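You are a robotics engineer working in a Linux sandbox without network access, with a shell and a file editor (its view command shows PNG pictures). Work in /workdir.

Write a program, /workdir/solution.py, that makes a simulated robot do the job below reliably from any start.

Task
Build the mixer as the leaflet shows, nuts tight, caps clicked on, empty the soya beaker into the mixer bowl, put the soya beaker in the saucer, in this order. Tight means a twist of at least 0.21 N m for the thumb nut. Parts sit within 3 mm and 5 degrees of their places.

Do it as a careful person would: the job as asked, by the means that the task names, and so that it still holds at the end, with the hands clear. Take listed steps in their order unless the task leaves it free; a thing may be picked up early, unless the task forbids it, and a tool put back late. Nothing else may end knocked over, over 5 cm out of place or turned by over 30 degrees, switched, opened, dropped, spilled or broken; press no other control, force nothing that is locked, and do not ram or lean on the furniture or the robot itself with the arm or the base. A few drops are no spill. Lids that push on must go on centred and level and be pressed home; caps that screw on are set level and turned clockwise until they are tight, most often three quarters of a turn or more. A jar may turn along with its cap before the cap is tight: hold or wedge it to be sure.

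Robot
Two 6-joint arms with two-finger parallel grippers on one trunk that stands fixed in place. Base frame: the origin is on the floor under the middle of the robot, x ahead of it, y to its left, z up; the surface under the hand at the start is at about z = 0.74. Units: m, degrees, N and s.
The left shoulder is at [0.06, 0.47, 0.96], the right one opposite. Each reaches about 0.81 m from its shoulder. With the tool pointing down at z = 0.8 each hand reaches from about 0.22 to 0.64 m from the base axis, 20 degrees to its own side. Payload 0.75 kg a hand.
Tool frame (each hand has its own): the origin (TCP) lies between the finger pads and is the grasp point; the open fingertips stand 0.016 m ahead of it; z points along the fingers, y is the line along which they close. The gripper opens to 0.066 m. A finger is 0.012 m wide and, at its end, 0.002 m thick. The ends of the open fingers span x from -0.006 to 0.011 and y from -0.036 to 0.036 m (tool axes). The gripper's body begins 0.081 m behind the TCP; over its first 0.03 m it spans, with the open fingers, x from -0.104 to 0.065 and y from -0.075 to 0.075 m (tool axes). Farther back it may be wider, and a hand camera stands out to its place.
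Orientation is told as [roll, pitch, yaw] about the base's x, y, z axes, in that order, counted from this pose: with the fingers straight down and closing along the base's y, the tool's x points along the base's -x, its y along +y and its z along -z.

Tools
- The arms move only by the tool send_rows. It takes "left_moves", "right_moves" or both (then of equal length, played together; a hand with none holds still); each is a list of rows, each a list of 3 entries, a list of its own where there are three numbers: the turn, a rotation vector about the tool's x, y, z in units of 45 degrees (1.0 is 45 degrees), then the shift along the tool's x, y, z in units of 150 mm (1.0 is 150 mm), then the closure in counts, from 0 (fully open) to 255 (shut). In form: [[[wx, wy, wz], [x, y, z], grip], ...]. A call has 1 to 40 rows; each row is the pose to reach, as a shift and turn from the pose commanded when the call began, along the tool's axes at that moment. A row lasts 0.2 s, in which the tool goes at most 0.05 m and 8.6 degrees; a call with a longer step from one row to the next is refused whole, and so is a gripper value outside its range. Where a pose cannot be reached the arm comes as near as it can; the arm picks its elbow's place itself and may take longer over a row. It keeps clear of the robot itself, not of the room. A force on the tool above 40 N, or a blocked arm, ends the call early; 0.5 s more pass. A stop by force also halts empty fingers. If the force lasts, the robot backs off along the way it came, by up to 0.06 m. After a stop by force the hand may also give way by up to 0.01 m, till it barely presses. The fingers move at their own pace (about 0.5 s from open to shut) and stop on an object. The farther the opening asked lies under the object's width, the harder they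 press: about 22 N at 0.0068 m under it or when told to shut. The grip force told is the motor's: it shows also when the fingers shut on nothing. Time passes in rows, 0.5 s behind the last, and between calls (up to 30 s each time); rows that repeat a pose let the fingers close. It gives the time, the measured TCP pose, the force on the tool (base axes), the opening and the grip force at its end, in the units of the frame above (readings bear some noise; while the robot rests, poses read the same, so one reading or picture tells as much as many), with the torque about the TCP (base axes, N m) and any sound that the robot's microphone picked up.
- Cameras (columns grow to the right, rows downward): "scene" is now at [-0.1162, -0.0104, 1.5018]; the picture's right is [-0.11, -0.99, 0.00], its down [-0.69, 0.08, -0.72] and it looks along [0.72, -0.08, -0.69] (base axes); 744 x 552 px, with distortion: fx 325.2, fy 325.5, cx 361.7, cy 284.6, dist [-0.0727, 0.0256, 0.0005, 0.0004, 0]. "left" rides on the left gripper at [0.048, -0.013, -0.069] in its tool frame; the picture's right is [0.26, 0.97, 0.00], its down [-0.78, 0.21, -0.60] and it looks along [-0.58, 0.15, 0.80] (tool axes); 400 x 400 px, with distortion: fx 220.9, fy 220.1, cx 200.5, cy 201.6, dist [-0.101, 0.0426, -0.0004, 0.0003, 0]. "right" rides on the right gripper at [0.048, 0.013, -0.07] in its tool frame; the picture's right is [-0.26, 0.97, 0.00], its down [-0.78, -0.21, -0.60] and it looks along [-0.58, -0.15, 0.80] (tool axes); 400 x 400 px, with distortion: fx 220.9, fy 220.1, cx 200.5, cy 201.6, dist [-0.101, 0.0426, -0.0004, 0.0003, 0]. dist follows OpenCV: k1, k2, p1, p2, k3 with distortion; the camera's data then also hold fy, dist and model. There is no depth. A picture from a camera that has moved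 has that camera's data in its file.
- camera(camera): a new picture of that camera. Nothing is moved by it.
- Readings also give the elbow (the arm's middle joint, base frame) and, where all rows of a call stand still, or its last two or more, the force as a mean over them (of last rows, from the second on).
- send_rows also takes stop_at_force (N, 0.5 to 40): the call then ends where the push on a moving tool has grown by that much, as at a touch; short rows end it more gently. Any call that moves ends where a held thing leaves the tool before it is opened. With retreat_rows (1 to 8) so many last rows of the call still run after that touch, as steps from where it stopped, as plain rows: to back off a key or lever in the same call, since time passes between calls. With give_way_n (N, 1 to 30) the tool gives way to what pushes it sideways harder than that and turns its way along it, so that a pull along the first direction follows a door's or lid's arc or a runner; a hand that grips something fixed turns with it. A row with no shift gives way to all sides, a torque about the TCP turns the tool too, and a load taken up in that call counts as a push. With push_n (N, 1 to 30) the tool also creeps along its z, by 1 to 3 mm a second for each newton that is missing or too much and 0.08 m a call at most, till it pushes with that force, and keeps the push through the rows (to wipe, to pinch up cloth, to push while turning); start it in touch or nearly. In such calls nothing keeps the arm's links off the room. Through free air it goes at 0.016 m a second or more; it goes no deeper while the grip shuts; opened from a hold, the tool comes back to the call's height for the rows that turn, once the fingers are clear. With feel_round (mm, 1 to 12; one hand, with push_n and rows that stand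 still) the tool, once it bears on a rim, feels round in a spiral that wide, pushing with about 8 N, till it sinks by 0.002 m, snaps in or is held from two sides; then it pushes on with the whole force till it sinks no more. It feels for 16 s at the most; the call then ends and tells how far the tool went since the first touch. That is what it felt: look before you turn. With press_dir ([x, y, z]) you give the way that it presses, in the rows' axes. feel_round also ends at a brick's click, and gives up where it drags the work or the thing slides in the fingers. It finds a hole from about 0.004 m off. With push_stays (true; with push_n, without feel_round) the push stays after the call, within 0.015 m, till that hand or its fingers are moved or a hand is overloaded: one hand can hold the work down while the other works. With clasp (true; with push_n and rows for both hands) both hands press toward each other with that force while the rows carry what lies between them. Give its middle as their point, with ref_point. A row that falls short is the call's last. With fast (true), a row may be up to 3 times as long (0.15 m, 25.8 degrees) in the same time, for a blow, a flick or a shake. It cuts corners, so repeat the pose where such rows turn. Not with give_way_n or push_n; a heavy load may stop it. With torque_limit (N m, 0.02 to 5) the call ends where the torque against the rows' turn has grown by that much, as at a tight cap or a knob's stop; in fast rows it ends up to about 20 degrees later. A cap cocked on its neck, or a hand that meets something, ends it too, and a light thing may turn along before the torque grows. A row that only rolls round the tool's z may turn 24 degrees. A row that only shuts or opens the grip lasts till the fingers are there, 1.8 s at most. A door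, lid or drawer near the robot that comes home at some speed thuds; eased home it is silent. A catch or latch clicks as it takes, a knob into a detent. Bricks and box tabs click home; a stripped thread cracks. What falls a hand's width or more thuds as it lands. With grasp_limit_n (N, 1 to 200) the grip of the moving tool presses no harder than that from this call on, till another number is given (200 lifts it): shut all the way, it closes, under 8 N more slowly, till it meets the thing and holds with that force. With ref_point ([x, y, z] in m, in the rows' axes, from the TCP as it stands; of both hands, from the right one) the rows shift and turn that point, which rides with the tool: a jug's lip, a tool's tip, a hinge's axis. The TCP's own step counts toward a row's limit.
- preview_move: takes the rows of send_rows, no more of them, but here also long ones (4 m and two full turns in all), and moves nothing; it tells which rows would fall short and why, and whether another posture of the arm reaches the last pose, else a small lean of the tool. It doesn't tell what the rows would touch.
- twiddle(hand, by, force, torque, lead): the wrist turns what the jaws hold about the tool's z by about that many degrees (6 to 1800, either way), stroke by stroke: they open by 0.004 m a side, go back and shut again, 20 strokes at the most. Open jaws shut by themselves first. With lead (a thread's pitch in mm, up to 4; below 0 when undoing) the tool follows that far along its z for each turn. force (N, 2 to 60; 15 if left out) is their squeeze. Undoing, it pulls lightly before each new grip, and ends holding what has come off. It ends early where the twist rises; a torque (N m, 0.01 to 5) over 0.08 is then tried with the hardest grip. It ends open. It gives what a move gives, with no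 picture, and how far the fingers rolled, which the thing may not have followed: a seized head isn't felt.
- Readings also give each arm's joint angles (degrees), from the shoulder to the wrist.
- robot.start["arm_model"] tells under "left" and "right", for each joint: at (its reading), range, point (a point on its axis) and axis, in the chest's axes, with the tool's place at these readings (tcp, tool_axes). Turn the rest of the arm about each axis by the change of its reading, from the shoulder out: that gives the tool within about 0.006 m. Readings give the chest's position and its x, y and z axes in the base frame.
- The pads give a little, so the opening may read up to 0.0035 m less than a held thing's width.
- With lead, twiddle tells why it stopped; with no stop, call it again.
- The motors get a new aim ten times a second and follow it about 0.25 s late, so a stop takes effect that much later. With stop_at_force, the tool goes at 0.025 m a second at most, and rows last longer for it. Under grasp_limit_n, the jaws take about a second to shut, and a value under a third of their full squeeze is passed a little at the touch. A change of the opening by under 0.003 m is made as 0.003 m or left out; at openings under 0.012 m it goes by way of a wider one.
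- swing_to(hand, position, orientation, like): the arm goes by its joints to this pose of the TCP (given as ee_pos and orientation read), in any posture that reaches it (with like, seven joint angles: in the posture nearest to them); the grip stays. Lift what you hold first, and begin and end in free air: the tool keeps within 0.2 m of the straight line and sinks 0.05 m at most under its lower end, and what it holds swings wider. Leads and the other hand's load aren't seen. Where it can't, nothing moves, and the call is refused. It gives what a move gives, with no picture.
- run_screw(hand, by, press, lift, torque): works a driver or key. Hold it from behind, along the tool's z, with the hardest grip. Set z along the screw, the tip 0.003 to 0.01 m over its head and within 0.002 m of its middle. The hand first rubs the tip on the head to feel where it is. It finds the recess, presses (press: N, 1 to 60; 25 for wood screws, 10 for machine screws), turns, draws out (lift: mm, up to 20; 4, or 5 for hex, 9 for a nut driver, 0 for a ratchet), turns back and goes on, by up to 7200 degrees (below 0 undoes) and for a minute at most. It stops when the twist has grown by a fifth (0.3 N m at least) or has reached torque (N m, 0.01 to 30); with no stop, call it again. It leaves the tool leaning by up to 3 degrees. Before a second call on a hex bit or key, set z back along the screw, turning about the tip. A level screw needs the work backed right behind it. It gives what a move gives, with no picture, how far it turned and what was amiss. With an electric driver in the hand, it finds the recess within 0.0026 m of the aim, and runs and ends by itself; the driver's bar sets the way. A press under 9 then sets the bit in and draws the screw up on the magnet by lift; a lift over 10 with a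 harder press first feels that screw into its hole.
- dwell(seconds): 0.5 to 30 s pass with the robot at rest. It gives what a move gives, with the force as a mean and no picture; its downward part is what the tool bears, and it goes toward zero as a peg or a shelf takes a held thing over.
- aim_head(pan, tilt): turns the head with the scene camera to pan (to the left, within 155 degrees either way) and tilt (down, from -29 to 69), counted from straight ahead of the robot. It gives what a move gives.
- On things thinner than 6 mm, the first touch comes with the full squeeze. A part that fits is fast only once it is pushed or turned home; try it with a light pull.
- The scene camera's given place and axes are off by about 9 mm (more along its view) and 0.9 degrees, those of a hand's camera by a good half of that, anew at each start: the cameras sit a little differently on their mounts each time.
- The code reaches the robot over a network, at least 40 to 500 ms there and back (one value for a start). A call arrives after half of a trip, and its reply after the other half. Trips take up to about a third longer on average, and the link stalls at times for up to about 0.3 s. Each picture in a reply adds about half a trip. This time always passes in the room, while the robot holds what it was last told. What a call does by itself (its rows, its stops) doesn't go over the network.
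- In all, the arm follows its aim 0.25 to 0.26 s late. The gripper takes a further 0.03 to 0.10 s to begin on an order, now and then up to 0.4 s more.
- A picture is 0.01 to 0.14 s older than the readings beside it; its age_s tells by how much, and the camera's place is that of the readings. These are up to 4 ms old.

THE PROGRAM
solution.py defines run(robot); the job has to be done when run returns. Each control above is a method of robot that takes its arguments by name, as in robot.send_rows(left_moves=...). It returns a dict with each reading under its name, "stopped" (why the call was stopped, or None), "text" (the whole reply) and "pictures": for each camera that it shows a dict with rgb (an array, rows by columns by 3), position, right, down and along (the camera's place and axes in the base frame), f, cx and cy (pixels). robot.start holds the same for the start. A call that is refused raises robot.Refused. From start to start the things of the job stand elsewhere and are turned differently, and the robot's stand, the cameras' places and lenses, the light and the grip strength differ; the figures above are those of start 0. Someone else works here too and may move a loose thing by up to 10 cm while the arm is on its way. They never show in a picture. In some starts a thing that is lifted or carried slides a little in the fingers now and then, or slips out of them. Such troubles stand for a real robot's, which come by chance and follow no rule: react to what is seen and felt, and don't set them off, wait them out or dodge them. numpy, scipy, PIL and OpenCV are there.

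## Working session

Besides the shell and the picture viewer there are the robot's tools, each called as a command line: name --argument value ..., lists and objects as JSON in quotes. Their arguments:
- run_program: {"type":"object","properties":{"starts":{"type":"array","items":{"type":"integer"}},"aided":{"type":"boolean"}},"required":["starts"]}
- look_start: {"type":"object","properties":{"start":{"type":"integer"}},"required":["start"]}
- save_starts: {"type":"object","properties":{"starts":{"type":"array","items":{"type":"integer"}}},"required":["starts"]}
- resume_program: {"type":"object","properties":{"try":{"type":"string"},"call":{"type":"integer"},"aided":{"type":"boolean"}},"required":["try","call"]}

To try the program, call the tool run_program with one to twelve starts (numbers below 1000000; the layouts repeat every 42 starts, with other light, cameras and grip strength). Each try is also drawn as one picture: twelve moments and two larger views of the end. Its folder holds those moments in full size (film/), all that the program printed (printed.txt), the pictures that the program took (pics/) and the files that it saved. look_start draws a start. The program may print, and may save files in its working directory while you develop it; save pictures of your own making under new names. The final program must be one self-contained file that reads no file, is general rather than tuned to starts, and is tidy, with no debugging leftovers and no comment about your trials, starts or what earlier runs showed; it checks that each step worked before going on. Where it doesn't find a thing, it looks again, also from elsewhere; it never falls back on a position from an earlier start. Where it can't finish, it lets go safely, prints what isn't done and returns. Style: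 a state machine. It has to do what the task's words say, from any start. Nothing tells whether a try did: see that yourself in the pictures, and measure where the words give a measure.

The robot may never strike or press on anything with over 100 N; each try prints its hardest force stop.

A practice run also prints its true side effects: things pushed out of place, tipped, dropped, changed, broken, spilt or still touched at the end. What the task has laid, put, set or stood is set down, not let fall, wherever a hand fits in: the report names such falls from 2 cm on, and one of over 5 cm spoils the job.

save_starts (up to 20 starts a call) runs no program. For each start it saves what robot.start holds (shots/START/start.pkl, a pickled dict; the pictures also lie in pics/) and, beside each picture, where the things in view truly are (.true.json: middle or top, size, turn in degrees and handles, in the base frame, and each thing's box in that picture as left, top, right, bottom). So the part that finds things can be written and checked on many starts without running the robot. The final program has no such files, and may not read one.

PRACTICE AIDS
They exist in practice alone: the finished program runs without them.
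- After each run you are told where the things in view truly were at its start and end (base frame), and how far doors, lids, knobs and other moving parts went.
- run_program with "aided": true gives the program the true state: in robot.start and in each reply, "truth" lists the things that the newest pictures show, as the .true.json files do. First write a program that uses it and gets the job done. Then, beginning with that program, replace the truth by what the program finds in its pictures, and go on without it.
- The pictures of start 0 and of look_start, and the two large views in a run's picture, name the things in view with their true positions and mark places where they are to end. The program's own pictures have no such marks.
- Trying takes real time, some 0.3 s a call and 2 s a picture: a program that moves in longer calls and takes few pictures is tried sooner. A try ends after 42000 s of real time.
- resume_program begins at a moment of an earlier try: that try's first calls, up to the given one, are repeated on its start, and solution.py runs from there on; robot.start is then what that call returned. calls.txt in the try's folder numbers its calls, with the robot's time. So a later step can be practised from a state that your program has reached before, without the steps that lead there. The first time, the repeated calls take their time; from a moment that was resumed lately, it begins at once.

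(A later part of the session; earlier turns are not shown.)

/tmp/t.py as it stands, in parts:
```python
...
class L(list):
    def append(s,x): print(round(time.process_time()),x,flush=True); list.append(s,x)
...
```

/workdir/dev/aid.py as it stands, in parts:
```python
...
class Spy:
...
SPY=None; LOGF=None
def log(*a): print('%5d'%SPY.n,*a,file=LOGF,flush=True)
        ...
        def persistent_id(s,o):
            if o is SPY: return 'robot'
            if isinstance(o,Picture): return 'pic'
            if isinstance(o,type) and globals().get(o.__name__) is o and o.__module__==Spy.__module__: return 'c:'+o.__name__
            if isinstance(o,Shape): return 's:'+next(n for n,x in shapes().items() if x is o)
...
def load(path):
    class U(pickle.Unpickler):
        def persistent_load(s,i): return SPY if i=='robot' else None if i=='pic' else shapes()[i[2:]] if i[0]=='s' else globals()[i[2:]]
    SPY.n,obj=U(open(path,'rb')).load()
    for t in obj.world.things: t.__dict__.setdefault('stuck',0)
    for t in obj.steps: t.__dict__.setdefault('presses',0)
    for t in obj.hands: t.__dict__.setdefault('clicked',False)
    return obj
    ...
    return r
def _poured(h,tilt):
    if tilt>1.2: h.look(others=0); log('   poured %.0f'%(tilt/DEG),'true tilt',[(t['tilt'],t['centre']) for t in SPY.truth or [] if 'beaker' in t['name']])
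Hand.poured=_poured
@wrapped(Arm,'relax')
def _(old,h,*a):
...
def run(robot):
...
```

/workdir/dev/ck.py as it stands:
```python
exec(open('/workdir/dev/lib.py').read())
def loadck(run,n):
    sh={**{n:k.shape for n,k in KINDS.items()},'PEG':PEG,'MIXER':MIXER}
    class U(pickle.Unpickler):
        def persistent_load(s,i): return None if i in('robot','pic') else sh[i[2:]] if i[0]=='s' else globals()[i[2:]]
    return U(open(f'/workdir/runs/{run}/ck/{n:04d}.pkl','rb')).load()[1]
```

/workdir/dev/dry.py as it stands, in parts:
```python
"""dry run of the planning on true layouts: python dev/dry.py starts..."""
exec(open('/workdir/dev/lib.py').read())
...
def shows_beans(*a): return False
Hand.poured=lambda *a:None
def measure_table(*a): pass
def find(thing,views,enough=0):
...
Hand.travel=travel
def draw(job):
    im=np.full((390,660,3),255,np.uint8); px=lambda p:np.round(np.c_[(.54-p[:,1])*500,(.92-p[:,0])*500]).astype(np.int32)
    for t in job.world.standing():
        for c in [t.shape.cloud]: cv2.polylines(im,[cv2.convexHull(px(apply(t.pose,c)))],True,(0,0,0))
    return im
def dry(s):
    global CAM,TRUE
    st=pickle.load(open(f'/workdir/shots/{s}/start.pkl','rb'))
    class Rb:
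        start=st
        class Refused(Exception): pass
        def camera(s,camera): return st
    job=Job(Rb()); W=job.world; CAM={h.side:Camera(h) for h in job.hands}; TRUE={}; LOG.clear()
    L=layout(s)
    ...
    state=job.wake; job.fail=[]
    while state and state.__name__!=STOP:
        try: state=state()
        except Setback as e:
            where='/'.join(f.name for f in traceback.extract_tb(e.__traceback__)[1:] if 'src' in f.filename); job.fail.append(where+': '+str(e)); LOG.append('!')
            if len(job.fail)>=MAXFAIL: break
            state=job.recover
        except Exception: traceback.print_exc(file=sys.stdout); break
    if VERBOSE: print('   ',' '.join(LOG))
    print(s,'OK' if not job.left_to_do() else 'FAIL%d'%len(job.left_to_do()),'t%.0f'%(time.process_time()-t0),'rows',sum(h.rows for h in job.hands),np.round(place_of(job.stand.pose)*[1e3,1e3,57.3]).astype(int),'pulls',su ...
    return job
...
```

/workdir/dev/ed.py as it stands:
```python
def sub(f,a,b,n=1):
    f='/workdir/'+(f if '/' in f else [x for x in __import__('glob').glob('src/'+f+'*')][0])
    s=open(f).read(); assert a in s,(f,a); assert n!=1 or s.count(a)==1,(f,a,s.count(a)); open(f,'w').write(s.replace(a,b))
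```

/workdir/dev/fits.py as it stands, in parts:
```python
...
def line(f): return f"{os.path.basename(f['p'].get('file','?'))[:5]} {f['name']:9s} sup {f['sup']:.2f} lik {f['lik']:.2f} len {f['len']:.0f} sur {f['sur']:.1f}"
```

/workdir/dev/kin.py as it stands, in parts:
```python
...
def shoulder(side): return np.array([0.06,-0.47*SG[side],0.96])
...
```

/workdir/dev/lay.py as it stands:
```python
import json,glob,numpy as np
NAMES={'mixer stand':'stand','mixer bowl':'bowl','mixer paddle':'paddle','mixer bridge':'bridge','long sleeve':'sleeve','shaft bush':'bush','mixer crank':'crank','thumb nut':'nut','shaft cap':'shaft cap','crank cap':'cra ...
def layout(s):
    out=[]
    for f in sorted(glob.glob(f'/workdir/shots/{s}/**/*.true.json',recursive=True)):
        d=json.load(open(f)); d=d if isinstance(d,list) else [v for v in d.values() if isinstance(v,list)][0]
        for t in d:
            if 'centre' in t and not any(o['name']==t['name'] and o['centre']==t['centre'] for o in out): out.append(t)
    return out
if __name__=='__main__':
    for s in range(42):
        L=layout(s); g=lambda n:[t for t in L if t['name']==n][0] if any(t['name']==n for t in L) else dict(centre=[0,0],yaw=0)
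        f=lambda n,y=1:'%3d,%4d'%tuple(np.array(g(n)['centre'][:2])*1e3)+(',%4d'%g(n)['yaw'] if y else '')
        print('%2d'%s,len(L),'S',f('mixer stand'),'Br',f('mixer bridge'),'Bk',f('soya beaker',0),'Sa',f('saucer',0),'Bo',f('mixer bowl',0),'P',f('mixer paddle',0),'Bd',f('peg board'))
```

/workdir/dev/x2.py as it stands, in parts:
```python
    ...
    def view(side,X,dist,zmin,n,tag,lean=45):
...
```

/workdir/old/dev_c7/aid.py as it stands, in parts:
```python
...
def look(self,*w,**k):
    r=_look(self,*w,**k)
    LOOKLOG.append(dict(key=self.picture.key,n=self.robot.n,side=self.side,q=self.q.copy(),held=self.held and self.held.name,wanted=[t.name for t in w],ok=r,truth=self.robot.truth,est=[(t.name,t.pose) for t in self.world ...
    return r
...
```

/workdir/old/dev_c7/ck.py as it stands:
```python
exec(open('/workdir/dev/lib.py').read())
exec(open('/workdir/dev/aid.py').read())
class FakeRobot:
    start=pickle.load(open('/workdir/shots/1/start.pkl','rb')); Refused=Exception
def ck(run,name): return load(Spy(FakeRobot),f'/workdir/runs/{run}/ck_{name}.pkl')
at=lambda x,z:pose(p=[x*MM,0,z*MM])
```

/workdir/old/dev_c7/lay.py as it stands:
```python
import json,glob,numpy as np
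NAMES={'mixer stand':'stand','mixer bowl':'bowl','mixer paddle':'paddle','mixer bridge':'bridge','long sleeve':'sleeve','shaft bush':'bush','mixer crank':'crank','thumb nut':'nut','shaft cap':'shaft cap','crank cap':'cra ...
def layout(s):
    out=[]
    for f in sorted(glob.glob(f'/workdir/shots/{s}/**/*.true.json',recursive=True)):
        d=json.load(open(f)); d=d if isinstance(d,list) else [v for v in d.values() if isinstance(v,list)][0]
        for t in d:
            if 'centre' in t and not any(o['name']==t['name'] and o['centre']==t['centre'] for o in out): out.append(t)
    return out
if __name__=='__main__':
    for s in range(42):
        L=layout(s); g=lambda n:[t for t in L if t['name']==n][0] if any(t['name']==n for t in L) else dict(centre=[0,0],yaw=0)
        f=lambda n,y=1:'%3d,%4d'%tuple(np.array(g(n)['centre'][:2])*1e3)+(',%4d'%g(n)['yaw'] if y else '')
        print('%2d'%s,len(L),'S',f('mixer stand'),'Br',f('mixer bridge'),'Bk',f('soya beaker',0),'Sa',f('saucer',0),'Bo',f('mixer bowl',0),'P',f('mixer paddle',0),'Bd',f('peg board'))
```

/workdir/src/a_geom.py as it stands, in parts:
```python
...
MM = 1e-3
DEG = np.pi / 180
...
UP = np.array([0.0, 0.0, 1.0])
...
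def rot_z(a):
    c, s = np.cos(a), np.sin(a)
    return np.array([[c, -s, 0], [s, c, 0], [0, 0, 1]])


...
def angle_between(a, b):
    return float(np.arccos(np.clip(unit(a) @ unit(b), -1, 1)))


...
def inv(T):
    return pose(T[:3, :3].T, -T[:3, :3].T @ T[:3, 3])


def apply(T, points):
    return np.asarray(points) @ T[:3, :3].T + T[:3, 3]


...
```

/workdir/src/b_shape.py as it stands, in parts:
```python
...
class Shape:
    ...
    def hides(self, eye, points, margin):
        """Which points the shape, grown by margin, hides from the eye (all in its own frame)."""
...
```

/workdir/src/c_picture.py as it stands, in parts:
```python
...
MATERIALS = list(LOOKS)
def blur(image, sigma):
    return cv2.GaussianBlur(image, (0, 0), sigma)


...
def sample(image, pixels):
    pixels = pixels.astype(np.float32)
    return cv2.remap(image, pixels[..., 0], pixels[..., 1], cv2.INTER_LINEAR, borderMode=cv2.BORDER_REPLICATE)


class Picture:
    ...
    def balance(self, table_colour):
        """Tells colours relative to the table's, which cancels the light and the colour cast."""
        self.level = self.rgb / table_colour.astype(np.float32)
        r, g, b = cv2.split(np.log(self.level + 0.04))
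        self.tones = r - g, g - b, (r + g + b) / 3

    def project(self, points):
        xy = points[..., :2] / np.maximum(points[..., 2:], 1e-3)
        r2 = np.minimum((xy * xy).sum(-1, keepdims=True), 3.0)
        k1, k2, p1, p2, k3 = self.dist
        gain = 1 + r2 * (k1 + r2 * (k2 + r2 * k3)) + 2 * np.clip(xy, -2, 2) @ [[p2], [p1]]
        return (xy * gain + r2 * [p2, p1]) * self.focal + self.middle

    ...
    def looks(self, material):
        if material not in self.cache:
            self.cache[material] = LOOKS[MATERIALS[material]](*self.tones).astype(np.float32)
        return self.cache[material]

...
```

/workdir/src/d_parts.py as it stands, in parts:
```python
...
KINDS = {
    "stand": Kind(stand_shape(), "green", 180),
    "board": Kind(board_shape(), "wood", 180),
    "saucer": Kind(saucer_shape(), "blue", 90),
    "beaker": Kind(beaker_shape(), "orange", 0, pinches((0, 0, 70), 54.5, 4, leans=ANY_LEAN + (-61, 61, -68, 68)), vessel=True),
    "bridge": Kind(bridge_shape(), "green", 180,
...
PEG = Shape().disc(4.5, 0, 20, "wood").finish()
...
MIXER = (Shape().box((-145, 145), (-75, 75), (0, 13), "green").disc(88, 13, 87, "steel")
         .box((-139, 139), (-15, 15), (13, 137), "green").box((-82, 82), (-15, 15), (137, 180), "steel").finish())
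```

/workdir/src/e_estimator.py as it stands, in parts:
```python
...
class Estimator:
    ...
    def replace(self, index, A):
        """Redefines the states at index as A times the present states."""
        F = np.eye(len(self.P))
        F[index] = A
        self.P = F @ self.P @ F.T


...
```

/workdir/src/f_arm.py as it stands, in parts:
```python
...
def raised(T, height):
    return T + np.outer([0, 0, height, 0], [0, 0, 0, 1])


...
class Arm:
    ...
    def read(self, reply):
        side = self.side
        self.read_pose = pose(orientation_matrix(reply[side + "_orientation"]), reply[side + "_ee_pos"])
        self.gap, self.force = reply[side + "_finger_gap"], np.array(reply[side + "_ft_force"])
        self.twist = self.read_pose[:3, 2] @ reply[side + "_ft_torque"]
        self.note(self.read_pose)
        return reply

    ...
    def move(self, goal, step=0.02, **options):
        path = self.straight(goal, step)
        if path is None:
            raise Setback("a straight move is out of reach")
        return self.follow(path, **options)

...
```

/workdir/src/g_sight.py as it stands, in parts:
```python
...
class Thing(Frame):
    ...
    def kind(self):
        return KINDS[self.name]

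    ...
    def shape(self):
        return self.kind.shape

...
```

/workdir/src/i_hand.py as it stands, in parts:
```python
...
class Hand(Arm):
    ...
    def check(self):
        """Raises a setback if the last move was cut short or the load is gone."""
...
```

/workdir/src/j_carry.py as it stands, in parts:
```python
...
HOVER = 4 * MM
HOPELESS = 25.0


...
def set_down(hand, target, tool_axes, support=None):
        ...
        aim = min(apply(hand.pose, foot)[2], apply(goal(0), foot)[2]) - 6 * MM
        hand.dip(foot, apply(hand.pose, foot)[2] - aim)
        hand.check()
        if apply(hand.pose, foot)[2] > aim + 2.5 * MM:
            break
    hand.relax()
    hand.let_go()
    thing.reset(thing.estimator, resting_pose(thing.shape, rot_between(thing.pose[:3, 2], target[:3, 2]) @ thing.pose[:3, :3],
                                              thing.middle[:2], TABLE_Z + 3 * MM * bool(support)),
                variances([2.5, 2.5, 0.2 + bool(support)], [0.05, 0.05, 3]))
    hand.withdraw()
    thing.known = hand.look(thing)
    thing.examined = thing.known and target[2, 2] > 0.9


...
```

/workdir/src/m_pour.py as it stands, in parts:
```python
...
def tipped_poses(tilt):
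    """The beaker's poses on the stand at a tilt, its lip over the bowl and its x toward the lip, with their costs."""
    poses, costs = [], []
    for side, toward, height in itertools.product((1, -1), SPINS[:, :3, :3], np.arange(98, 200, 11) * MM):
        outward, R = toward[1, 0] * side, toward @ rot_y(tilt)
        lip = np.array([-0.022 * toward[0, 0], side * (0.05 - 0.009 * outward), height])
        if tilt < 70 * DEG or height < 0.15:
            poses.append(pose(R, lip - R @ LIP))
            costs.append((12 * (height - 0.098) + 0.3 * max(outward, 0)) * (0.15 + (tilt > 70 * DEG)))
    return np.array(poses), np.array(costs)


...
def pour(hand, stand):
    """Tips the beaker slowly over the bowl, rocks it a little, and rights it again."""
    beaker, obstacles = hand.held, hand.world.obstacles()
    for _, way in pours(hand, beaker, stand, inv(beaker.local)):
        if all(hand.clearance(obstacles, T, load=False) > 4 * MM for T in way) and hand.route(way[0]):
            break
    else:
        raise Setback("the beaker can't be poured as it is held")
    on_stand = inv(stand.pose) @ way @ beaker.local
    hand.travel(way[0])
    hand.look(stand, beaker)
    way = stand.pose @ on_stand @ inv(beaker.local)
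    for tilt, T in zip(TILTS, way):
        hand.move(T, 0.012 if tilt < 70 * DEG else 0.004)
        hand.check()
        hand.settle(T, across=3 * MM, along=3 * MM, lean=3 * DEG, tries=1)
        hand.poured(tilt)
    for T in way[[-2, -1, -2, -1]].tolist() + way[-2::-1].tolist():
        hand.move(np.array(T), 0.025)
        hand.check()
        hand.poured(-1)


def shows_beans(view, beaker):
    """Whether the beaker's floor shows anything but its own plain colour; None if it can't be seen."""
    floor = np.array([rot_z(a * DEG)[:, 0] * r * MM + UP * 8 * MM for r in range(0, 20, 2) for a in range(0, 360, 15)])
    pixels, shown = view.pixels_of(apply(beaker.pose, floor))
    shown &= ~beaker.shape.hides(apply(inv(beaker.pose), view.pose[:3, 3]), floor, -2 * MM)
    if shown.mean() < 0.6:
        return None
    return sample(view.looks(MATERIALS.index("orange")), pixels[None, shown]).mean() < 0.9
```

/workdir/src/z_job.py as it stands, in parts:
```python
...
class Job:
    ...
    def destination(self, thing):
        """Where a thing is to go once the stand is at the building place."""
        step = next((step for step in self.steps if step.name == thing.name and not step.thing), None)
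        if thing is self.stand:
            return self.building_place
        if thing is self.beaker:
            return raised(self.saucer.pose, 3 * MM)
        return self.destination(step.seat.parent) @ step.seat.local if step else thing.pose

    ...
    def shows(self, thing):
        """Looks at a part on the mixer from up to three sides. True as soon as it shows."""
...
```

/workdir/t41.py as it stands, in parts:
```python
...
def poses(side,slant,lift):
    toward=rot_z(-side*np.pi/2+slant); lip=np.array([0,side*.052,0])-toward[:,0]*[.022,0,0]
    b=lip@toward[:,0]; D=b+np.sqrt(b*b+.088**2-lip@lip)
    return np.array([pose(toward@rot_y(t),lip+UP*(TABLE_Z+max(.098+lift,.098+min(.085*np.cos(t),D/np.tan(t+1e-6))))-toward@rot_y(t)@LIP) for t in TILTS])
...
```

View /workdir/v/a.png

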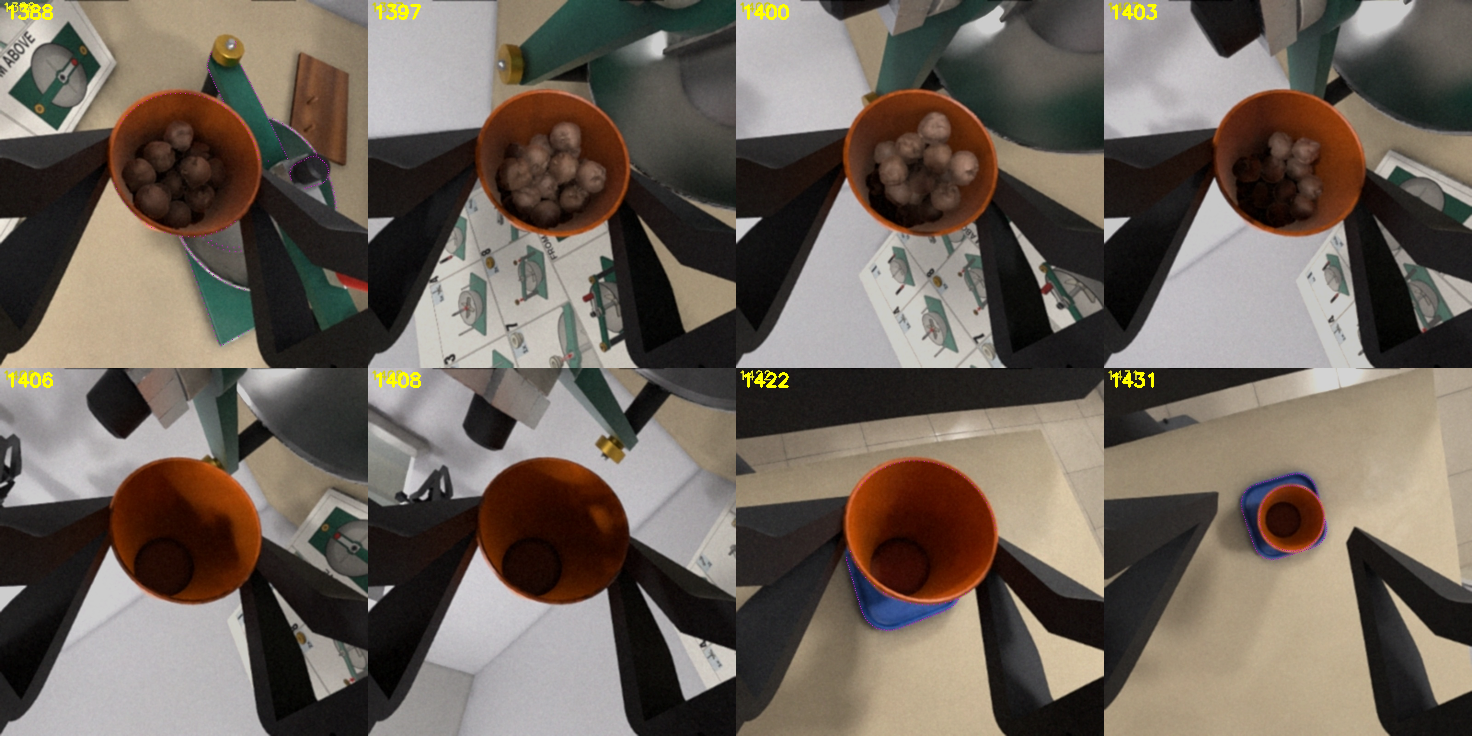

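```bash
cd /workdir && cat dev/replay.py | head -40; ls runs/047_start7/pics | tail -5; sed -n 1,94p src/c_picture.py
```

```text
NAMES={'mixer stand':'stand','mixer bowl':'bowl','mixer paddle':'paddle','mixer bridge':'bridge','long sleeve':'sleeve','shaft bush':'bush','mixer crank':'crank','thumb nut':'nut','shaft cap':'shaft cap','crank cap':'crank cap','soya beaker':'beaker','saucer':'saucer','peg board':'board'}
from lay import layout
def replay(run,most=99):
    start,log=pickle.load(open(f'/workdir/runs/{run}/log.pkl','rb'))
    class Rb:
        def camera(s,camera): return s.cur
    rb=Rb(); rb.start=start; W=World(); H={s:Hand(rb,W,s) for s in('left','right')}; n={s:0 for s in H}; views=[]
    for name,k,r in log:
        if name!='camera':
            for s,h in H.items():
                if s+'_moves' in k or k.get('hand')==s or name=='dwell' and n[s]==0: h.read(r)
            continue
        s=k['camera']; h=H[s]; rb.cur=r; n[s]+=1
        if n[s]==1: h.camera=Camera(h)
        elif n[s]<5: h.camera.calibrate()
        else: views.append(h.camera.shoot())
        if len(views)>=most: break
    return W,H,views
1497_left.png
1504_left.json
1504_left.png
1506_left.json
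1506_left.png
# ---------------------------------------------------------------------------
# Pictures: colours, edges, and fitting a shape to them
# ---------------------------------------------------------------------------

def soft(x, low, high):
    return np.clip((x - low) / (high - low), 0, 1)


# How much a pixel looks like a material, from its redness, yellowness and lightness
# (logarithms, counted from the colour of the table).
LOOKS = {
    "green": lambda red, yellow, light: soft(red, -0.15, -0.55),
    "black": lambda red, yellow, light: soft(light, -0.5, -1.1) * soft(np.abs(red + 0.15), 0.45, 0.25),
    "brass": lambda red, yellow, light: soft(yellow, 0.2, 0.6) * soft(red, 0.55, 0.35),
    "red": lambda red, yellow, light: soft(red, 0.4, 0.9) * soft(yellow, 0.5, 0.2),
    "orange": lambda red, yellow, light: soft(red, 0.25, 0.6) * soft(yellow, 0.2, 0.6),
    "blue": lambda red, yellow, light: soft(yellow, -0.4, -0.8),
    "wood": lambda red, yellow, light: soft(red, 0.08, 0.3),
    "white": lambda red, yellow, light: soft(yellow, -0.05, -0.2) * soft(light, -0.7, -0.3) * soft(red, -0.4, -0.25),
    "steel": lambda red, yellow, light: soft(yellow, -0.05, -0.25) * soft(light, -1.2, -0.7) * soft(red, -0.4, -0.25),
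}
MATERIALS = list(LOOKS)


def blur(image, sigma):
    return cv2.GaussianBlur(image, (0, 0), sigma)


def slopes(image):
    return (cv2.Sobel(image, cv2.CV_32F, dx, 1 - dx, scale=0.125) for dx in (1, 0))


def sample(image, pixels):
    pixels = pixels.astype(np.float32)
    return cv2.remap(image, pixels[..., 0], pixels[..., 1], cv2.INTER_LINEAR, borderMode=cv2.BORDER_REPLICATE)


class Picture:
    def __init__(self, data):
        self.rgb = blur(data["rgb"].astype(np.float32), 0.6)
        self.height, self.width = self.rgb.shape[:2]
        self.focal = np.array([data["f"], data.get("fy", data["f"])])
        self.middle = np.array([data["cx"], data["cy"]])
        self.dist = np.array(data.get("dist", np.zeros(5)), float)
        axes = np.column_stack([data["right"], data["down"], data["along"]])
        self.given_pose = pose(Rotation.from_matrix(axes).as_matrix(), data["position"])
        self.covered = np.zeros((self.height, self.width), np.uint8)
        self.cache = {}

    def balance(self, table_colour):
        """Tells colours relative to the table's, which cancels the light and the colour cast."""
        self.level = self.rgb / table_colour.astype(np.float32)
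        r, g, b = cv2.split(np.log(self.level + 0.04))
        self.tones = r - g, g - b, (r + g + b) / 3

    def project(self, points):
        xy = points[..., :2] / np.maximum(points[..., 2:], 1e-3)
        r2 = np.minimum((xy * xy).sum(-1, keepdims=True), 3.0)
        k1, k2, p1, p2, k3 = self.dist
        gain = 1 + r2 * (k1 + r2 * (k2 + r2 * k3)) + 2 * np.clip(xy, -2, 2) @ [[p2], [p1]]
        return (xy * gain + r2 * [p2, p1]) * self.focal + self.middle

    def rays(self, pixels):
        K = np.array([[self.focal[0], 0, self.middle[0]], [0, self.focal[1], self.middle[1]], [0, 0, 1]])
        xy = cv2.undistortPoints(np.asarray(pixels, float).reshape(-1, 1, 2), K, self.dist)[:, 0]
        return np.column_stack([xy, np.ones(len(xy))])

    def shows(self, pixels, border=3):
        u, v = pixels[..., 0], pixels[..., 1]
        inside = (u > border) & (u < self.width - border) & (v > border) & (v < self.height - border)
        return inside & (self.covered[np.where(inside, v, 0).astype(int), np.where(inside, u, 0).astype(int)] == 0)

    def looks(self, material):
        if material not in self.cache:
            self.cache[material] = LOOKS[MATERIALS[material]](*self.tones).astype(np.float32)
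        return self.cache[material]

    def busy(self):
        """Where there are sharp edges of any colour."""
        gx, gy = slopes(self.level)
        return soft(np.sqrt((gx * gx + gy * gy).mean(2)) / (0.012 + 0.03 * self.level.mean(2)), 0.5, 1.2)

    def edge_field(self, material, scale):
        """Per pixel: the material's step (two channels) and the edges' doubled direction (two)."""
        if "grain" not in self.cache:
            gx, gy = slopes(self.level)
            xx, xy, yy = ((a * b).mean(2) for a, b in ((gx, gx), (gx, gy), (gy, gy)))
            total = xx + yy + (0.012 + 0.03 * self.level.mean(2)) ** 2
            self.cache["grain"] = np.dstack([xx - yy, 2 * xy]) * ((self.covered == 0) / total)[..., None]
        if (material, scale) not in self.cache:
            step = np.dstack(list(slopes(self.looks(material)))) * (self.covered == 0)[..., None]
            field = np.dstack([-step * 2.5 * np.hypot(scale, 1.0), self.cache["grain"] * np.hypot(scale / 1.6, 1.0)])
            self.cache[material, scale] = blur(field.astype(np.float32), scale)
```

```bash
cd /workdir && cat > t43.py <<'E'
exec(open('/workdir/dev/ck.py').read())
for run,a in(('047_start7',1380),('046_start7',1760)):
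  for l in pickle.load(open(f'runs/{run}/looks.pkl','rb')):
    if l['n']<a: continue
    o=[]
    for t in l['truth'] or []:
        if t['name'] in('soya beaker','saucer'):
            n=t['name'].split()[-1]; T=[e[1] for e in l['est'] if e[0]==n][0]
            o+=[n,(np.array(t['centre'])*1e3).round(),(apply(T,KINDS[n].shape.centre)*1e3).round(1),t['tilt'],round(angle_between(T[:3,2],UP)/DEG)]
    print(l['n'],l['side'],l['seen'][-2:],*o)
E
python t43.py | cut -c1-230
```

```text
Traceback (most recent call last):
  File "/workdir/t43.py", line 9, in <module>
    o+=[n,(np.array(t['centre'])*1e3).round(),(apply(T,KINDS[n].shape.centre)*1e3).round(1),t['tilt'],round(angle_between(T[:3,2],UP)/DEG)]
                    ~^^^^^^^^^^
KeyError: 'centre'
```

```bash
cd /workdir && sed -i "s/if t\['name'\] in('soya beaker','saucer'):/if t['name'] in('soya beaker','saucer') and 'centre' in t:/" t43.py && python t43.py | cut -c1-230; cat > t44.py <<'E'
exec(open('/workdir/dev/ck.py').read())
from PIL import Image
def pics(run):
    out={}
    for f in sorted(glob.glob(f'runs/{run}/pics/*_*t.png')):
        if int(os.path.basename(f).split('_')[0])<1380: continue
        d=json.load(open(f[:-3]+'json')); d['rgb']=np.array(Image.open(f).convert('RGB')); p=Picture(d); out[int(p.rgb.astype(np.int64).sum())]=p
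    return out
ims=[]
for run in('047_start7','046_start7'):
  P=pics(run)
  for l in pickle.load(open(f'runs/{run}/looks.pkl','rb')):
    if l['n']<1380 or l['key'] not in P or 'beaker' not in l['wanted']+(['beaker'] if run[2]=='7' else []): continue
    p=P[l['key']]; p.balance(l['tc']); T=[e[1] for e in l['est'] if e[0]=='beaker'][0]; sh=KINDS['beaker'].shape
    floor=np.array([rot_z(a*DEG)[:,0]*r*MM+UP*8*MM for r in range(0,18,2) for a in range(0,360,15)])
    px=p.project(apply(inv(l['cam'])@T,floor)); ok=~sh.hides(apply(inv(T),l['cam'][:3,3]),floor,-2*MM)&p.shows(px)
    if ok.mean()<.6: continue
    c=sample(p.rgb,px[None,ok])[0]; lv=sample(p.level,px[None,ok])[0]; s=sample(blur(p.rgb,1.2),px[None,ok])[0]
    rim=np.array([rot_z(a*DEG)[:,0]*26*MM+UP*72*MM for a in range(0,360,10)]); w=np.median(sample(p.level,p.project(apply(inv(l['cam'])@T,rim))[None])[0],0)
    print(run[:3],l['n'],'%.2f'%ok.mean(),'rgb',c.mean(0).round(),'g/r %.2f b/r %.2f'%tuple(lv.mean(0)[1:]/lv.mean(0)[0]),'wall %.2f %.2f'%tuple(w[1:]/w[0]),'sd',(s.std(0)/s.mean(0)).round(2))
E
python t44.py | awk 'NR<16 || NR%3==0'
```

```text
1380 left [('sleeve', True), ('beaker', True)] beaker [300. 169. 783.] [299.6 168.4 782.9] 0 0 saucer [322. 311. 746.] [321.7 310.5 745.5] 0 0
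1386 left [('saucer', True), ('beaker', True)] beaker [300. 169. 817.] [299.8 169.4 818.6] 1 1 saucer [322. 311. 746.] [321.7 310.5 745.5] 0 0
1388 left [('stand', True), ('beaker', True)] beaker [510. -80. 885.] [510.2 -80.8 885.8] 2 1
1397 left [] beaker [ 529. -123.  882.] [ 528.4 -123.2  881.1] 77 76
1400 left [] beaker [ 515. -132.  891.] [ 515.  -132.1  889.7] 94 92
1403 left [] beaker [ 500. -134.  909.] [ 500.3 -134.6  908.6] 109 108
1406 left [] beaker [ 493. -125.  918.] [ 494.  -125.2  917.3] 124 122
1408 left [] beaker [ 480. -117.  930.] [ 480.8 -118.1  929.4] 139 138
1422 left [('saucer', True), ('beaker', True)] beaker [322. 305. 823.] [322.1 304.6 824. ] 3 1 saucer [322. 311. 746.] [321.7 310.4 745.5] 0 0
1429 left [('saucer', True), ('beaker', True)] beaker [326. 307. 787.] [324.6 307.8 786.7] 0 0 saucer [322. 311. 746.] [321.6 310.4 745.5] 0 0
1431 left [('beaker', True), ('saucer', True)] beaker [326. 307. 787.] [324.8 307.7 786.9] 0 0 saucer [322. 311. 746.] [321.5 310.4 745.5] 0 0
1766 left [('saucer', True), ('beaker', True)] beaker [323. 309. 787.] [322.2 307.7 787.4] 0 0 saucer [322. 310. 746.] [321.6 309.9 745.4] 0 0
1768 left [('beaker', True), ('saucer', True)] beaker [323. 309. 787.] [322.4 307.9 786.9] 0 0 saucer [322. 310. 746.] [321.6 309.7 745.4] 0 0
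1774 left [('stand', True), ('beaker', True)] beaker [323. 309. 787.] [322.4 308.  787.2] 0 0 saucer [322. 310. 746.] [321.7 309.8 745.4] 0 0
1777 left [('stand', True), ('beaker', True)] beaker [323. 309. 787.] [322.4 308.1 787.3] 0 0 saucer [322. 310. 746.] [321.7 309.8 745.4] 0 0
1783 left [('saucer', True), ('beaker', True)] beaker [320. 309. 820.] [320.2 308.8 821.6] 0 1 saucer [321. 310. 746.] [321.7 309.8 745.4] 0 0
1785 left [('crank', True), ('beaker', True)] beaker [384. 106. 826.] [384.7 105.6 827.4] 2 1 saucer [321. 310. 746.] [321.7 309.8 745.4] 0 0
1791 left [('bridge', True), ('beaker', True)] beaker [381. 106. 783.] [380.9 106.4 782.5] 0 0 saucer [321. 310. 746.] [321.7 309.8 745.4] 0 0
1796 right [('stand', True), ('beaker', True)] beaker [381. 106. 783.] [381.  106.  782.4] 0 0 saucer [321. 310. 746.] [321.7 309.8 745.4] 0 0
1799 right [('saucer', True), ('beaker', True)] beaker [381. 106. 783.] [379.8 103.7 782.5] 0 0 saucer [321. 310. 746.] [321.7 309.8 745.4] 0 0
1807 right [('saucer', True), ('beaker', True)] beaker [381. 106. 815.] [381.1 102.2 816.9] 1 1 saucer [321. 310. 746.] [321.7 309.8 745.4] 0 0
1809 right [('stand', True), ('beaker', True)] beaker [ 352. -119.  889.] [ 350.9 -121.6  891.3] 2 1 saucer [321. 310. 746.] [321.6 309.8 745.4] 0 0
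1820 right [('saucer', True), ('beaker', True)] beaker [382. 109. 826.] [382.  105.4 827.5] 1 1 saucer [321. 310. 746.] [321.6 309.9 745.4] 0 0
1827 right [('saucer', True), ('beaker', True)] beaker [383. 109. 783.] [382.2 106.5 782.6] 0 0 saucer [321. 310. 746.] [321.7 309.9 745.4] 0 0
1832 left [('stand', True), ('beaker', True)] beaker [383. 109. 783.] [382.3 107.2 782.7] 0 0 saucer [321. 310. 746.] [321.6 309.9 745.4] 0 0
1835 left [('sleeve', True), ('beaker', True)] beaker [383. 109. 783.] [382.4 107.3 782.8] 0 0 saucer [321. 310. 746.] [321.6 309.9 745.4] 0 0
1842 left [('sleeve', True), ('beaker', True)] beaker [383. 109. 816.] [381.8 108.2 817. ] 0 0 saucer [321. 310. 746.] [321.6 309.9 745.4] 0 0
1844 left [('saucer', True), ('beaker', True)] beaker [321. 305. 824.] [322.6 305.3 826.5] 2 1 saucer [321. 310. 746.] [321.7 310.  745.4] 0 0
1851 left [('saucer', True), ('beaker', True)] beaker [325. 307. 787.] [326.1 307.5 788.3] 0 0 saucer [322. 310. 746.] [321.7 309.9 745.4] 0 0
1853 left [('beaker', True), ('saucer', True)] beaker [325. 307. 787.] [325.9 307.3 788. ] 0 0 saucer [322. 310. 746.] [323.1 308.7 745.3] 0 0
047 1380 0.73 rgb [48. 34. 28.] g/r 0.78 b/r 0.75 wall 0.59 0.26 sd [0.35 0.39 0.43]
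047 1386 1.00 rgb [40. 26. 21.] g/r 0.73 b/r 0.67 wall 0.54 0.27 sd [0.37 0.42 0.46]
047 1388 1.00 rgb [34. 22. 18.] g/r 0.72 b/r 0.67 wall 0.55 0.34 sd [0.37 0.4  0.44]
047 1397 1.00 rgb [56. 41. 35.] g/r 0.81 b/r 0.79 wall 0.55 0.28 sd [0.27 0.31 0.34]
047 1400 1.00 rgb [52. 38. 32.] g/r 0.81 b/r 0.79 wall 0.65 0.43 sd [0.48 0.54 0.58]
047 1403 1.00 rgb [14.  6.  4.] g/r 0.50 b/r 0.35 wall 0.52 0.24 sd [0.45 0.55 0.62]
047 1406 1.00 rgb [24.  8.  3.] g/r 0.35 b/r 0.17 wall 0.43 0.04 sd [0.08 0.15 0.23]
047 1408 1.00 rgb [19.  6.  2.] g/r 0.33 b/r 0.15 wall 0.36 0.02 sd [0.07 0.14 0.31]
047 1422 1.00 rgb [35.  8.  3.] g/r 0.25 b/r 0.12 wall 0.40 0.05 sd [0.12 0.18 0.29]
047 1431 1.00 rgb [34. 11.  5.] g/r 0.34 b/r 0.20 wall 0.44 0.06 sd [0.05 0.08 0.1 ]
046 1410 0.96 rgb [75. 55. 47.] g/r 0.82 b/r 0.80 wall 0.50 0.20 sd [0.38 0.42 0.43]
046 1413 0.82 rgb [86. 64. 56.] g/r 0.84 b/r 0.82 wall 0.48 0.15 sd [0.3  0.33 0.34]
046 1430 0.92 rgb [56. 40. 33.] g/r 0.80 b/r 0.75 wall 0.53 0.31 sd [0.3  0.35 0.37]
046 1432 1.00 rgb [44. 32. 27.] g/r 0.80 b/r 0.77 wall 0.66 0.52 sd [0.39 0.43 0.45]
046 1438 0.99 rgb [30. 21. 18.] g/r 0.78 b/r 0.76 wall 0.56 0.43 sd [0.6  0.68 0.73]
046 1461 0.99 rgb [55. 42. 38.] g/r 0.81 b/r 0.79 wall 0.51 0.29 sd [0.52 0.57 0.59]
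046 1473 1.00 rgb [31. 21. 18.] g/r 0.70 b/r 0.63 wall 0.51 0.34 sd [0.37 0.41 0.43]
046 1497 0.97 rgb [24. 15. 12.] g/r 0.73 b/r 0.65 wall 0.49 0.23 sd [0.58 0.68 0.75]
046 1517 0.96 rgb [29. 16. 12.] g/r 0.62 b/r 0.54 wall 0.56 0.33 sd [0.52 0.69 0.81]
046 1528 0.90 rgb [46. 32. 27.] g/r 0.79 b/r 0.76 wall 0.48 0.22 sd [0.39 0.45 0.49]
046 1552 1.00 rgb [31. 20. 17.] g/r 0.68 b/r 0.61 wall 0.54 0.34 sd [0.35 0.41 0.45]
046 1574 1.00 rgb [25. 14. 11.] g/r 0.60 b/r 0.51 wall 0.50 0.34 sd [0.54 0.79 0.95]
046 1590 0.77 rgb [12.  5.  3.] g/r 0.46 b/r 0.34 wall 0.52 0.31 sd [0.43 0.63 0.76]
046 1606 1.00 rgb [38. 23. 19.] g/r 0.70 b/r 0.63 wall 0.58 0.43 sd [0.33 0.44 0.52]
046 1628 0.88 rgb [50. 36. 31.] g/r 0.82 b/r 0.80 wall 0.51 0.20 sd [0.39 0.46 0.5 ]
046 1646 1.00 rgb [27. 14. 11.] g/r 0.56 b/r 0.47 wall 0.60 0.31 sd [0.37 0.48 0.55]
046 1669 0.98 rgb [19. 10.  7.] g/r 0.59 b/r 0.51 wall 0.50 0.23 sd [0.53 0.74 0.87]
046 1685 0.93 rgb [24. 12.  9.] g/r 0.58 b/r 0.50 wall 0.49 0.26 sd [0.39 0.56 0.63]
046 1696 0.82 rgb [32. 20. 16.] g/r 0.71 b/r 0.65 wall 0.46 0.20 sd [0.46 0.59 0.67]
046 1724 1.00 rgb [38. 24. 20.] g/r 0.66 b/r 0.61 wall 0.49 0.29 sd [0.3  0.39 0.45]
046 1743 0.95 rgb [26. 16. 13.] g/r 0.65 b/r 0.56 wall 0.52 0.30 sd [0.32 0.36 0.41]
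046 1759 0.60 rgb [27. 16. 12.] g/r 0.66 b/r 0.59 wall 0.48 0.20 sd [0.56 0.75 0.83]
046 1774 0.96 rgb [33. 21. 18.] g/r 0.73 b/r 0.68 wall 0.49 0.25 sd [0.47 0.56 0.6 ]
046 1799 1.00 rgb [27. 17. 14.] g/r 0.65 b/r 0.57 wall 0.55 0.32 sd [0.39 0.46 0.51]
046 1820 1.00 rgb [38. 25. 21.] g/r 0.70 b/r 0.64 wall 0.51 0.30 sd [0.42 0.52 0.58]
046 1835 0.82 rgb [13.  6.  4.] g/r 0.52 b/r 0.42 wall 0.49 0.23 sd [0.65 0.98 1.17]
```

```bash
cd /workdir && python - <<'E'
exec(open('dev/ed.py').read())
sub('m_pour','''        hand.poured(tilt)
    for T in way[[-2, -1, -2, -1]].tolist() + way[-2::-1].tolist():
        hand.move(np.array(T), 0.025)
        hand.check()
        hand.poured(-1)
''','''    for T in [*way[[-2, -1, -1]], *way[-2::-1]]:
        hand.move(T, 0.025)
        hand.check()
''')
sub('m_pour','''        if tilt < 70 * DEG or height < 0.15:''','''        if tilt < 70 * DEG or height < 0.15 and outward < 0.55:''')
sub('m_pour','''    """Whether the beaker's floor shows anything but its own plain colour; None if it can't be seen."""''','''    """Whether the beaker's floor looks mottled and paler than its own deep orange; None if it can't be seen."""''')
sub('m_pour','range(0, 20, 2)','range(0, 18, 2)')
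sub('m_pour','''    return sample(view.looks(MATERIALS.index("orange")), pixels[None, shown]).mean() < 0.9''','''    red, _, blue = sample(blur(view.level, 1.2), pixels[None, shown])[0].T
    return red.std() > 0.19 * red.mean() and blue.mean() > 0.25 * red.mean() or blue.mean() > 0.55 * red.mean()''')
sub('j_carry','TABLE_Z + 3 * MM * bool(support)','TABLE_Z + SAUCER_FLOOR * bool(support)')
sub('j_carry','HOPELESS = 25.0','HOPELESS = 25.0\nSAUCER_FLOOR = 4.5 * MM')
s=open('src/z_job.py').read().replace('raised(self.saucer.pose, 3 * MM)','raised(self.saucer.pose, SAUCER_FLOOR)'); open('src/z_job.py','w').write(s)
sub('dev/aid.py',"""def _poured(h,tilt):
    if tilt>1.2: h.look(others=0); log('   poured %.0f'%(tilt/DEG),'true tilt',[(t['tilt'],t['centre']) for t in SPY.truth or [] if 'beaker' in t['name']])
Hand.poured=_poured
""","")
sub('dev/dry.py',"Hand.poured=lambda *a:None\n","")
E
cat > dryall.sh <<'E'
#!/bin/bash
# dryall.sh starts... -> /tmp/dry/N.txt
mkdir -p /tmp/dry; cd /workdir; printf '%s\n' "$@" | xargs -P2 -I{} sh -c 'V=1 timeout 400 python dev/dry.py {} > /tmp/dry/{}.txt 2>&1'
for s in "$@"; do tail -1 /tmp/dry/$s.txt | cut -c1-${W:-300}; done
E
chmod +x dryall.sh; ./dryall.sh $(seq 0 41)
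```

```text
Still running in the background as job /tmp/bash_jobs.1000/2e9d00550ce0 (pid 9371).
```

```bash
cat /tmp/bash_jobs.1000/2e9d00550ce0/stdout /tmp/bash_jobs.1000/2e9d00550ce0/stderr
```

```text
0 OK t54 rows 5551 [ 454 -133  -48] pulls 5 moves 5 ['beaker:r6.1>(392,174)']
1 OK t31 rows 4586 [390 -88 -38] pulls 2 moves 3 ['beaker:l4.8>(297,333)']
2 OK t50 rows 5276 [ 413 -145  -54] pulls 4 moves 4 ['beaker:l5.3>(356,249)']
3 OK t38 rows 4982 [ 414 -122  135] pulls 4 moves 3 ['beaker:l4.6>(314,233)']
4 FAIL3 t37 rows 3614 [ 426 -132  135] pulls 2 moves 2  fetch/clear_round: the shaft cap can't be taken
5 FAIL6 t83 rows 4067 [ 429 -107  127] pulls 9 moves 1  walk_stand/stage_any: the nut can't be moved fetch/clear_round: the nut can't be taken
6 OK t24 rows 4453 [ 431 -135  -60] pulls 2 moves 2 ['beaker:l6.4>(378,274)']
7 OK t34 rows 4919 [431 -98 -50] pulls 4 moves 1 ['beaker:l4.7>(322,311)']
8 OK t26 rows 4585 [410 -93 139] pulls 3 moves 1 
9 OK t58 rows 5765 [ 460 -141  -49] pulls 6 moves 4 ['bowl:l5.5>(500,95)', 'beaker:r5.8>(379,163)']
10 OK t49 rows 5365 [ 456 -137  131] pulls 4 moves 4 ['beaker:r6.0>(349,178)']
11 OK t32 rows 4724 [ 421 -130  -43] pulls 3 moves 2 ['beaker:l4.9>(332,311)']
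12 FAIL3 t19 rows 3471 [ 409 -134  132] pulls 1 moves 1  fetch/examine/peer: the right hand finds no place to look from
13 OK t25 rows 4683 [ 442 -144  124] pulls 2 moves 2 ['beaker:r8.3>(334,149)']
14 OK t37 rows 4830 [ 413 -106  136] pulls 4 moves 2 ['beaker:l4.6>(371,229)']
15 OK t51 rows 5206 [ 430 -101  132] pulls 3 moves 5 
16 FAIL5 t54 rows 4123 [ 453 -122  -51] pulls 6 moves 3  fetch/clear_round: the crank can't be taken
17 OK t27 rows 4522 [ 417 -105  -45] pulls 1 moves 3 
18 OK t46 rows 5026 [ 417 -120  -51] pulls 2 moves 5 ['beaker:l5.0>(318,237)']
19 FAIL4 t26 rows 3275 [ 447 -142  131] pulls 3 moves 1  fetch/clear_round: the crank cap can't be taken
20 FAIL13 t1 rows 278 [ 579   11 -168] pulls 0 moves -1  walk_stand: the stand can't be drawn nearer
21 OK t45 rows 5298 [ 452 -129  130] pulls 6 moves 3 ['beaker:l5.7>(424,317)']
22 OK t37 rows 4929 [ 436 -120  -42] pulls 4 moves 2 ['beaker:l4.9>(387,268)'] walk_stand/stage_any: the crank cap can't be moved
23 OK t19 rows 4433 [ 431 -111  -44] pulls 2 moves 1 ['beaker:l4.8>(359,269)']
24 FAIL13 t36 rows 1442 [ 461 -119  -48] pulls 5 moves 1  make_room/examine/peer: the right hand finds no place to look from
25 FAIL6 t54 rows 3446 [ 416 -110  -46] pulls 2 moves 8  fetch/clear_round/stage_any/stage: there is no handier place for the beaker
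26 FAIL7 t80 rows 4471 [ 456 -110  -49] pulls 6 moves 10  fetch/clear_round/stage_any/stage: there is no handier place for the crank cap
27 OK t58 rows 5504 [ 423 -100  139] pulls 5 moves 5 
28 OK t41 rows 5141 [ 416 -116  -45] pulls 3 moves 4 
29 FAIL9 t45 rows 3406 [ 420 -127  -52] pulls 5 moves 10  fetch/clear_round/stage_any/stage: there is no handier place for the beaker
30 OK t38 rows 5010 [ 413 -112  136] pulls 3 moves 4 
31 FAIL13 t26 rows 1492 [ 428 -110  135] pulls 4 moves 1  make_room/examine/peer: the right hand finds no place to look from
32 FAIL13 t0 rows 278 [628 -65 -24] pulls 0 moves -1  walk_stand: the stand can't be drawn nearer
33 OK t38 rows 4914 [384 -74 136] pulls 3 moves 3 
34 FAIL13 t1 rows 278 [ 575  -28 -150] pulls 0 moves -1  walk_stand: the stand can't be drawn nearer
35 FAIL2 t25 rows 4262 [ 428 -117  126] pulls 2 moves 3 ['beaker:l5.2', 'beaker:l5.2', 'beaker:l5.2'] empty_beaker/pour: the beaker can't be poured as it is held
36 OK t35 rows 4939 [429 -95 136] pulls 3 moves 3 
37 OK t26 rows 4953 [ 433 -117  -46] pulls 2 moves 4 ['beaker:l4.6>(312,248)']
38 OK t48 rows 6236 [ 415 -109  -44] pulls 12 moves 2 
39 FAIL5 t21 rows 3323 [ 421 -113  -43] pulls 3 moves 2  fetch/clear_round: the crank can't be taken
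40 OK t35 rows 4971 [ 423 -118  -49] pulls 3 moves 3 ['beaker:l4.7>(365,266)']
41 OK t31 rows 4712 [390 -88 -38] pulls 2 moves 3 ['beaker:l4.9>(289,300)']
```

```bash
cd /workdir && python - <<'E'
s=open('dev/dry.py').read()
a=s.index('def draw(job):'); b=s.index('def dry(s):')
s=s[:a]+'''def draw(job,poses=None,title=''):
    im=np.full((300,490,3),255,np.uint8); px=lambda p:np.round(np.c_[(.50-p[:,1])*400,(.90-p[:,0])*400]).astype(np.int32)
    for h in job.hands:
        for r in(.195,.57): cv2.circle(im,tuple(px(h.shoulder[None])[0].tolist()),int(r*400),(200,200,200))
    W=job.world; cv2.rectangle(im,*map(tuple,px(W.table).tolist()),(255,200,200)); cv2.line(im,*map(tuple,px(np.array([[.178,.5],[.178,-.7]])).tolist()),(200,200,200))
    C={'green':(0,140,0),'red':(0,0,255),'brass':(0,170,220),'orange':(0,120,255),'blue':(255,0,0),'wood':(30,70,130),'steel':(130,130,130),'white':(220,0,220),'black':(0,0,0)}
    for t in W.things:
        T=poses[t] if poses else t.pose
        cv2.polylines(im,[cv2.convexHull(px(apply(T,t.shape.cloud)))],True,C[t.kind.material])
        if t.name=='stand':
            for p in px(apply(T,np.array([[.125,0,0],[-.125,0,0]]))): cv2.circle(im,tuple(p.tolist()),2,(0,0,0))
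    cv2.putText(im,title,(5,18),0,.6,(0,0,0),2); return im
'''+s[b:]
s=s.replace("    if VERBOSE: print(","    cv2.imwrite('/tmp/dry/%da.png'%s,draw(job,TRUE,'%d'%s)); cv2.imwrite('/tmp/dry/%db.png'%s,draw(job,None,'%d end'%s))\n    if job.fail:\n        sh={id(k.shape):n for n,k in KINDS.items()}; sh.update({id(PEG):'PEG',id(MIXER):'MIXER'})\n        class P(pickle.Pickler):\n            def persistent_id(_,o): return 'robot' if o is job.robot else 's:'+sh[id(o)] if isinstance(o,Shape) else 'c:'+o.__name__ if isinstance(o,type) and globals().get(o.__name__) is o and o.__module__=='__main__' else None\n        P(open('/tmp/dry/%d.pkl'%s,'wb')).dump((0,job))\n    if VERBOSE: print(")
open('dev/dry.py','w').write(s)
s=open('dev/ck.py').read().replace("open(f'/workdir/runs/{run}/ck/{n:04d}.pkl','rb')","open(f'/workdir/runs/{run}/ck/{n:04d}.pkl' if run else f'/tmp/dry/{n}.pkl','rb')"); open('dev/ck.py','w').write(s)
E
cat > dv.py <<'E'
import sys,cv2,numpy as np
ims=[cv2.imread(f'/tmp/dry/{a}.png') for a in sys.argv[1:]]
while len(ims)%3: ims.append(ims[0]*0+255)
cv2.imwrite('v/a.png',np.vstack([np.hstack(ims[i:i+3]) for i in range(0,len(ims),3)]))
E
./dryall.sh 20 32 34 12 24 31 16 39 19 5 25 26 29 4 35 >/dev/null; python dv.py 20a 32a 34a 12b 24b 31b 16b 39b 19b 5b 25b 26b 29a 29b 4b
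```

```text
(no output)
```

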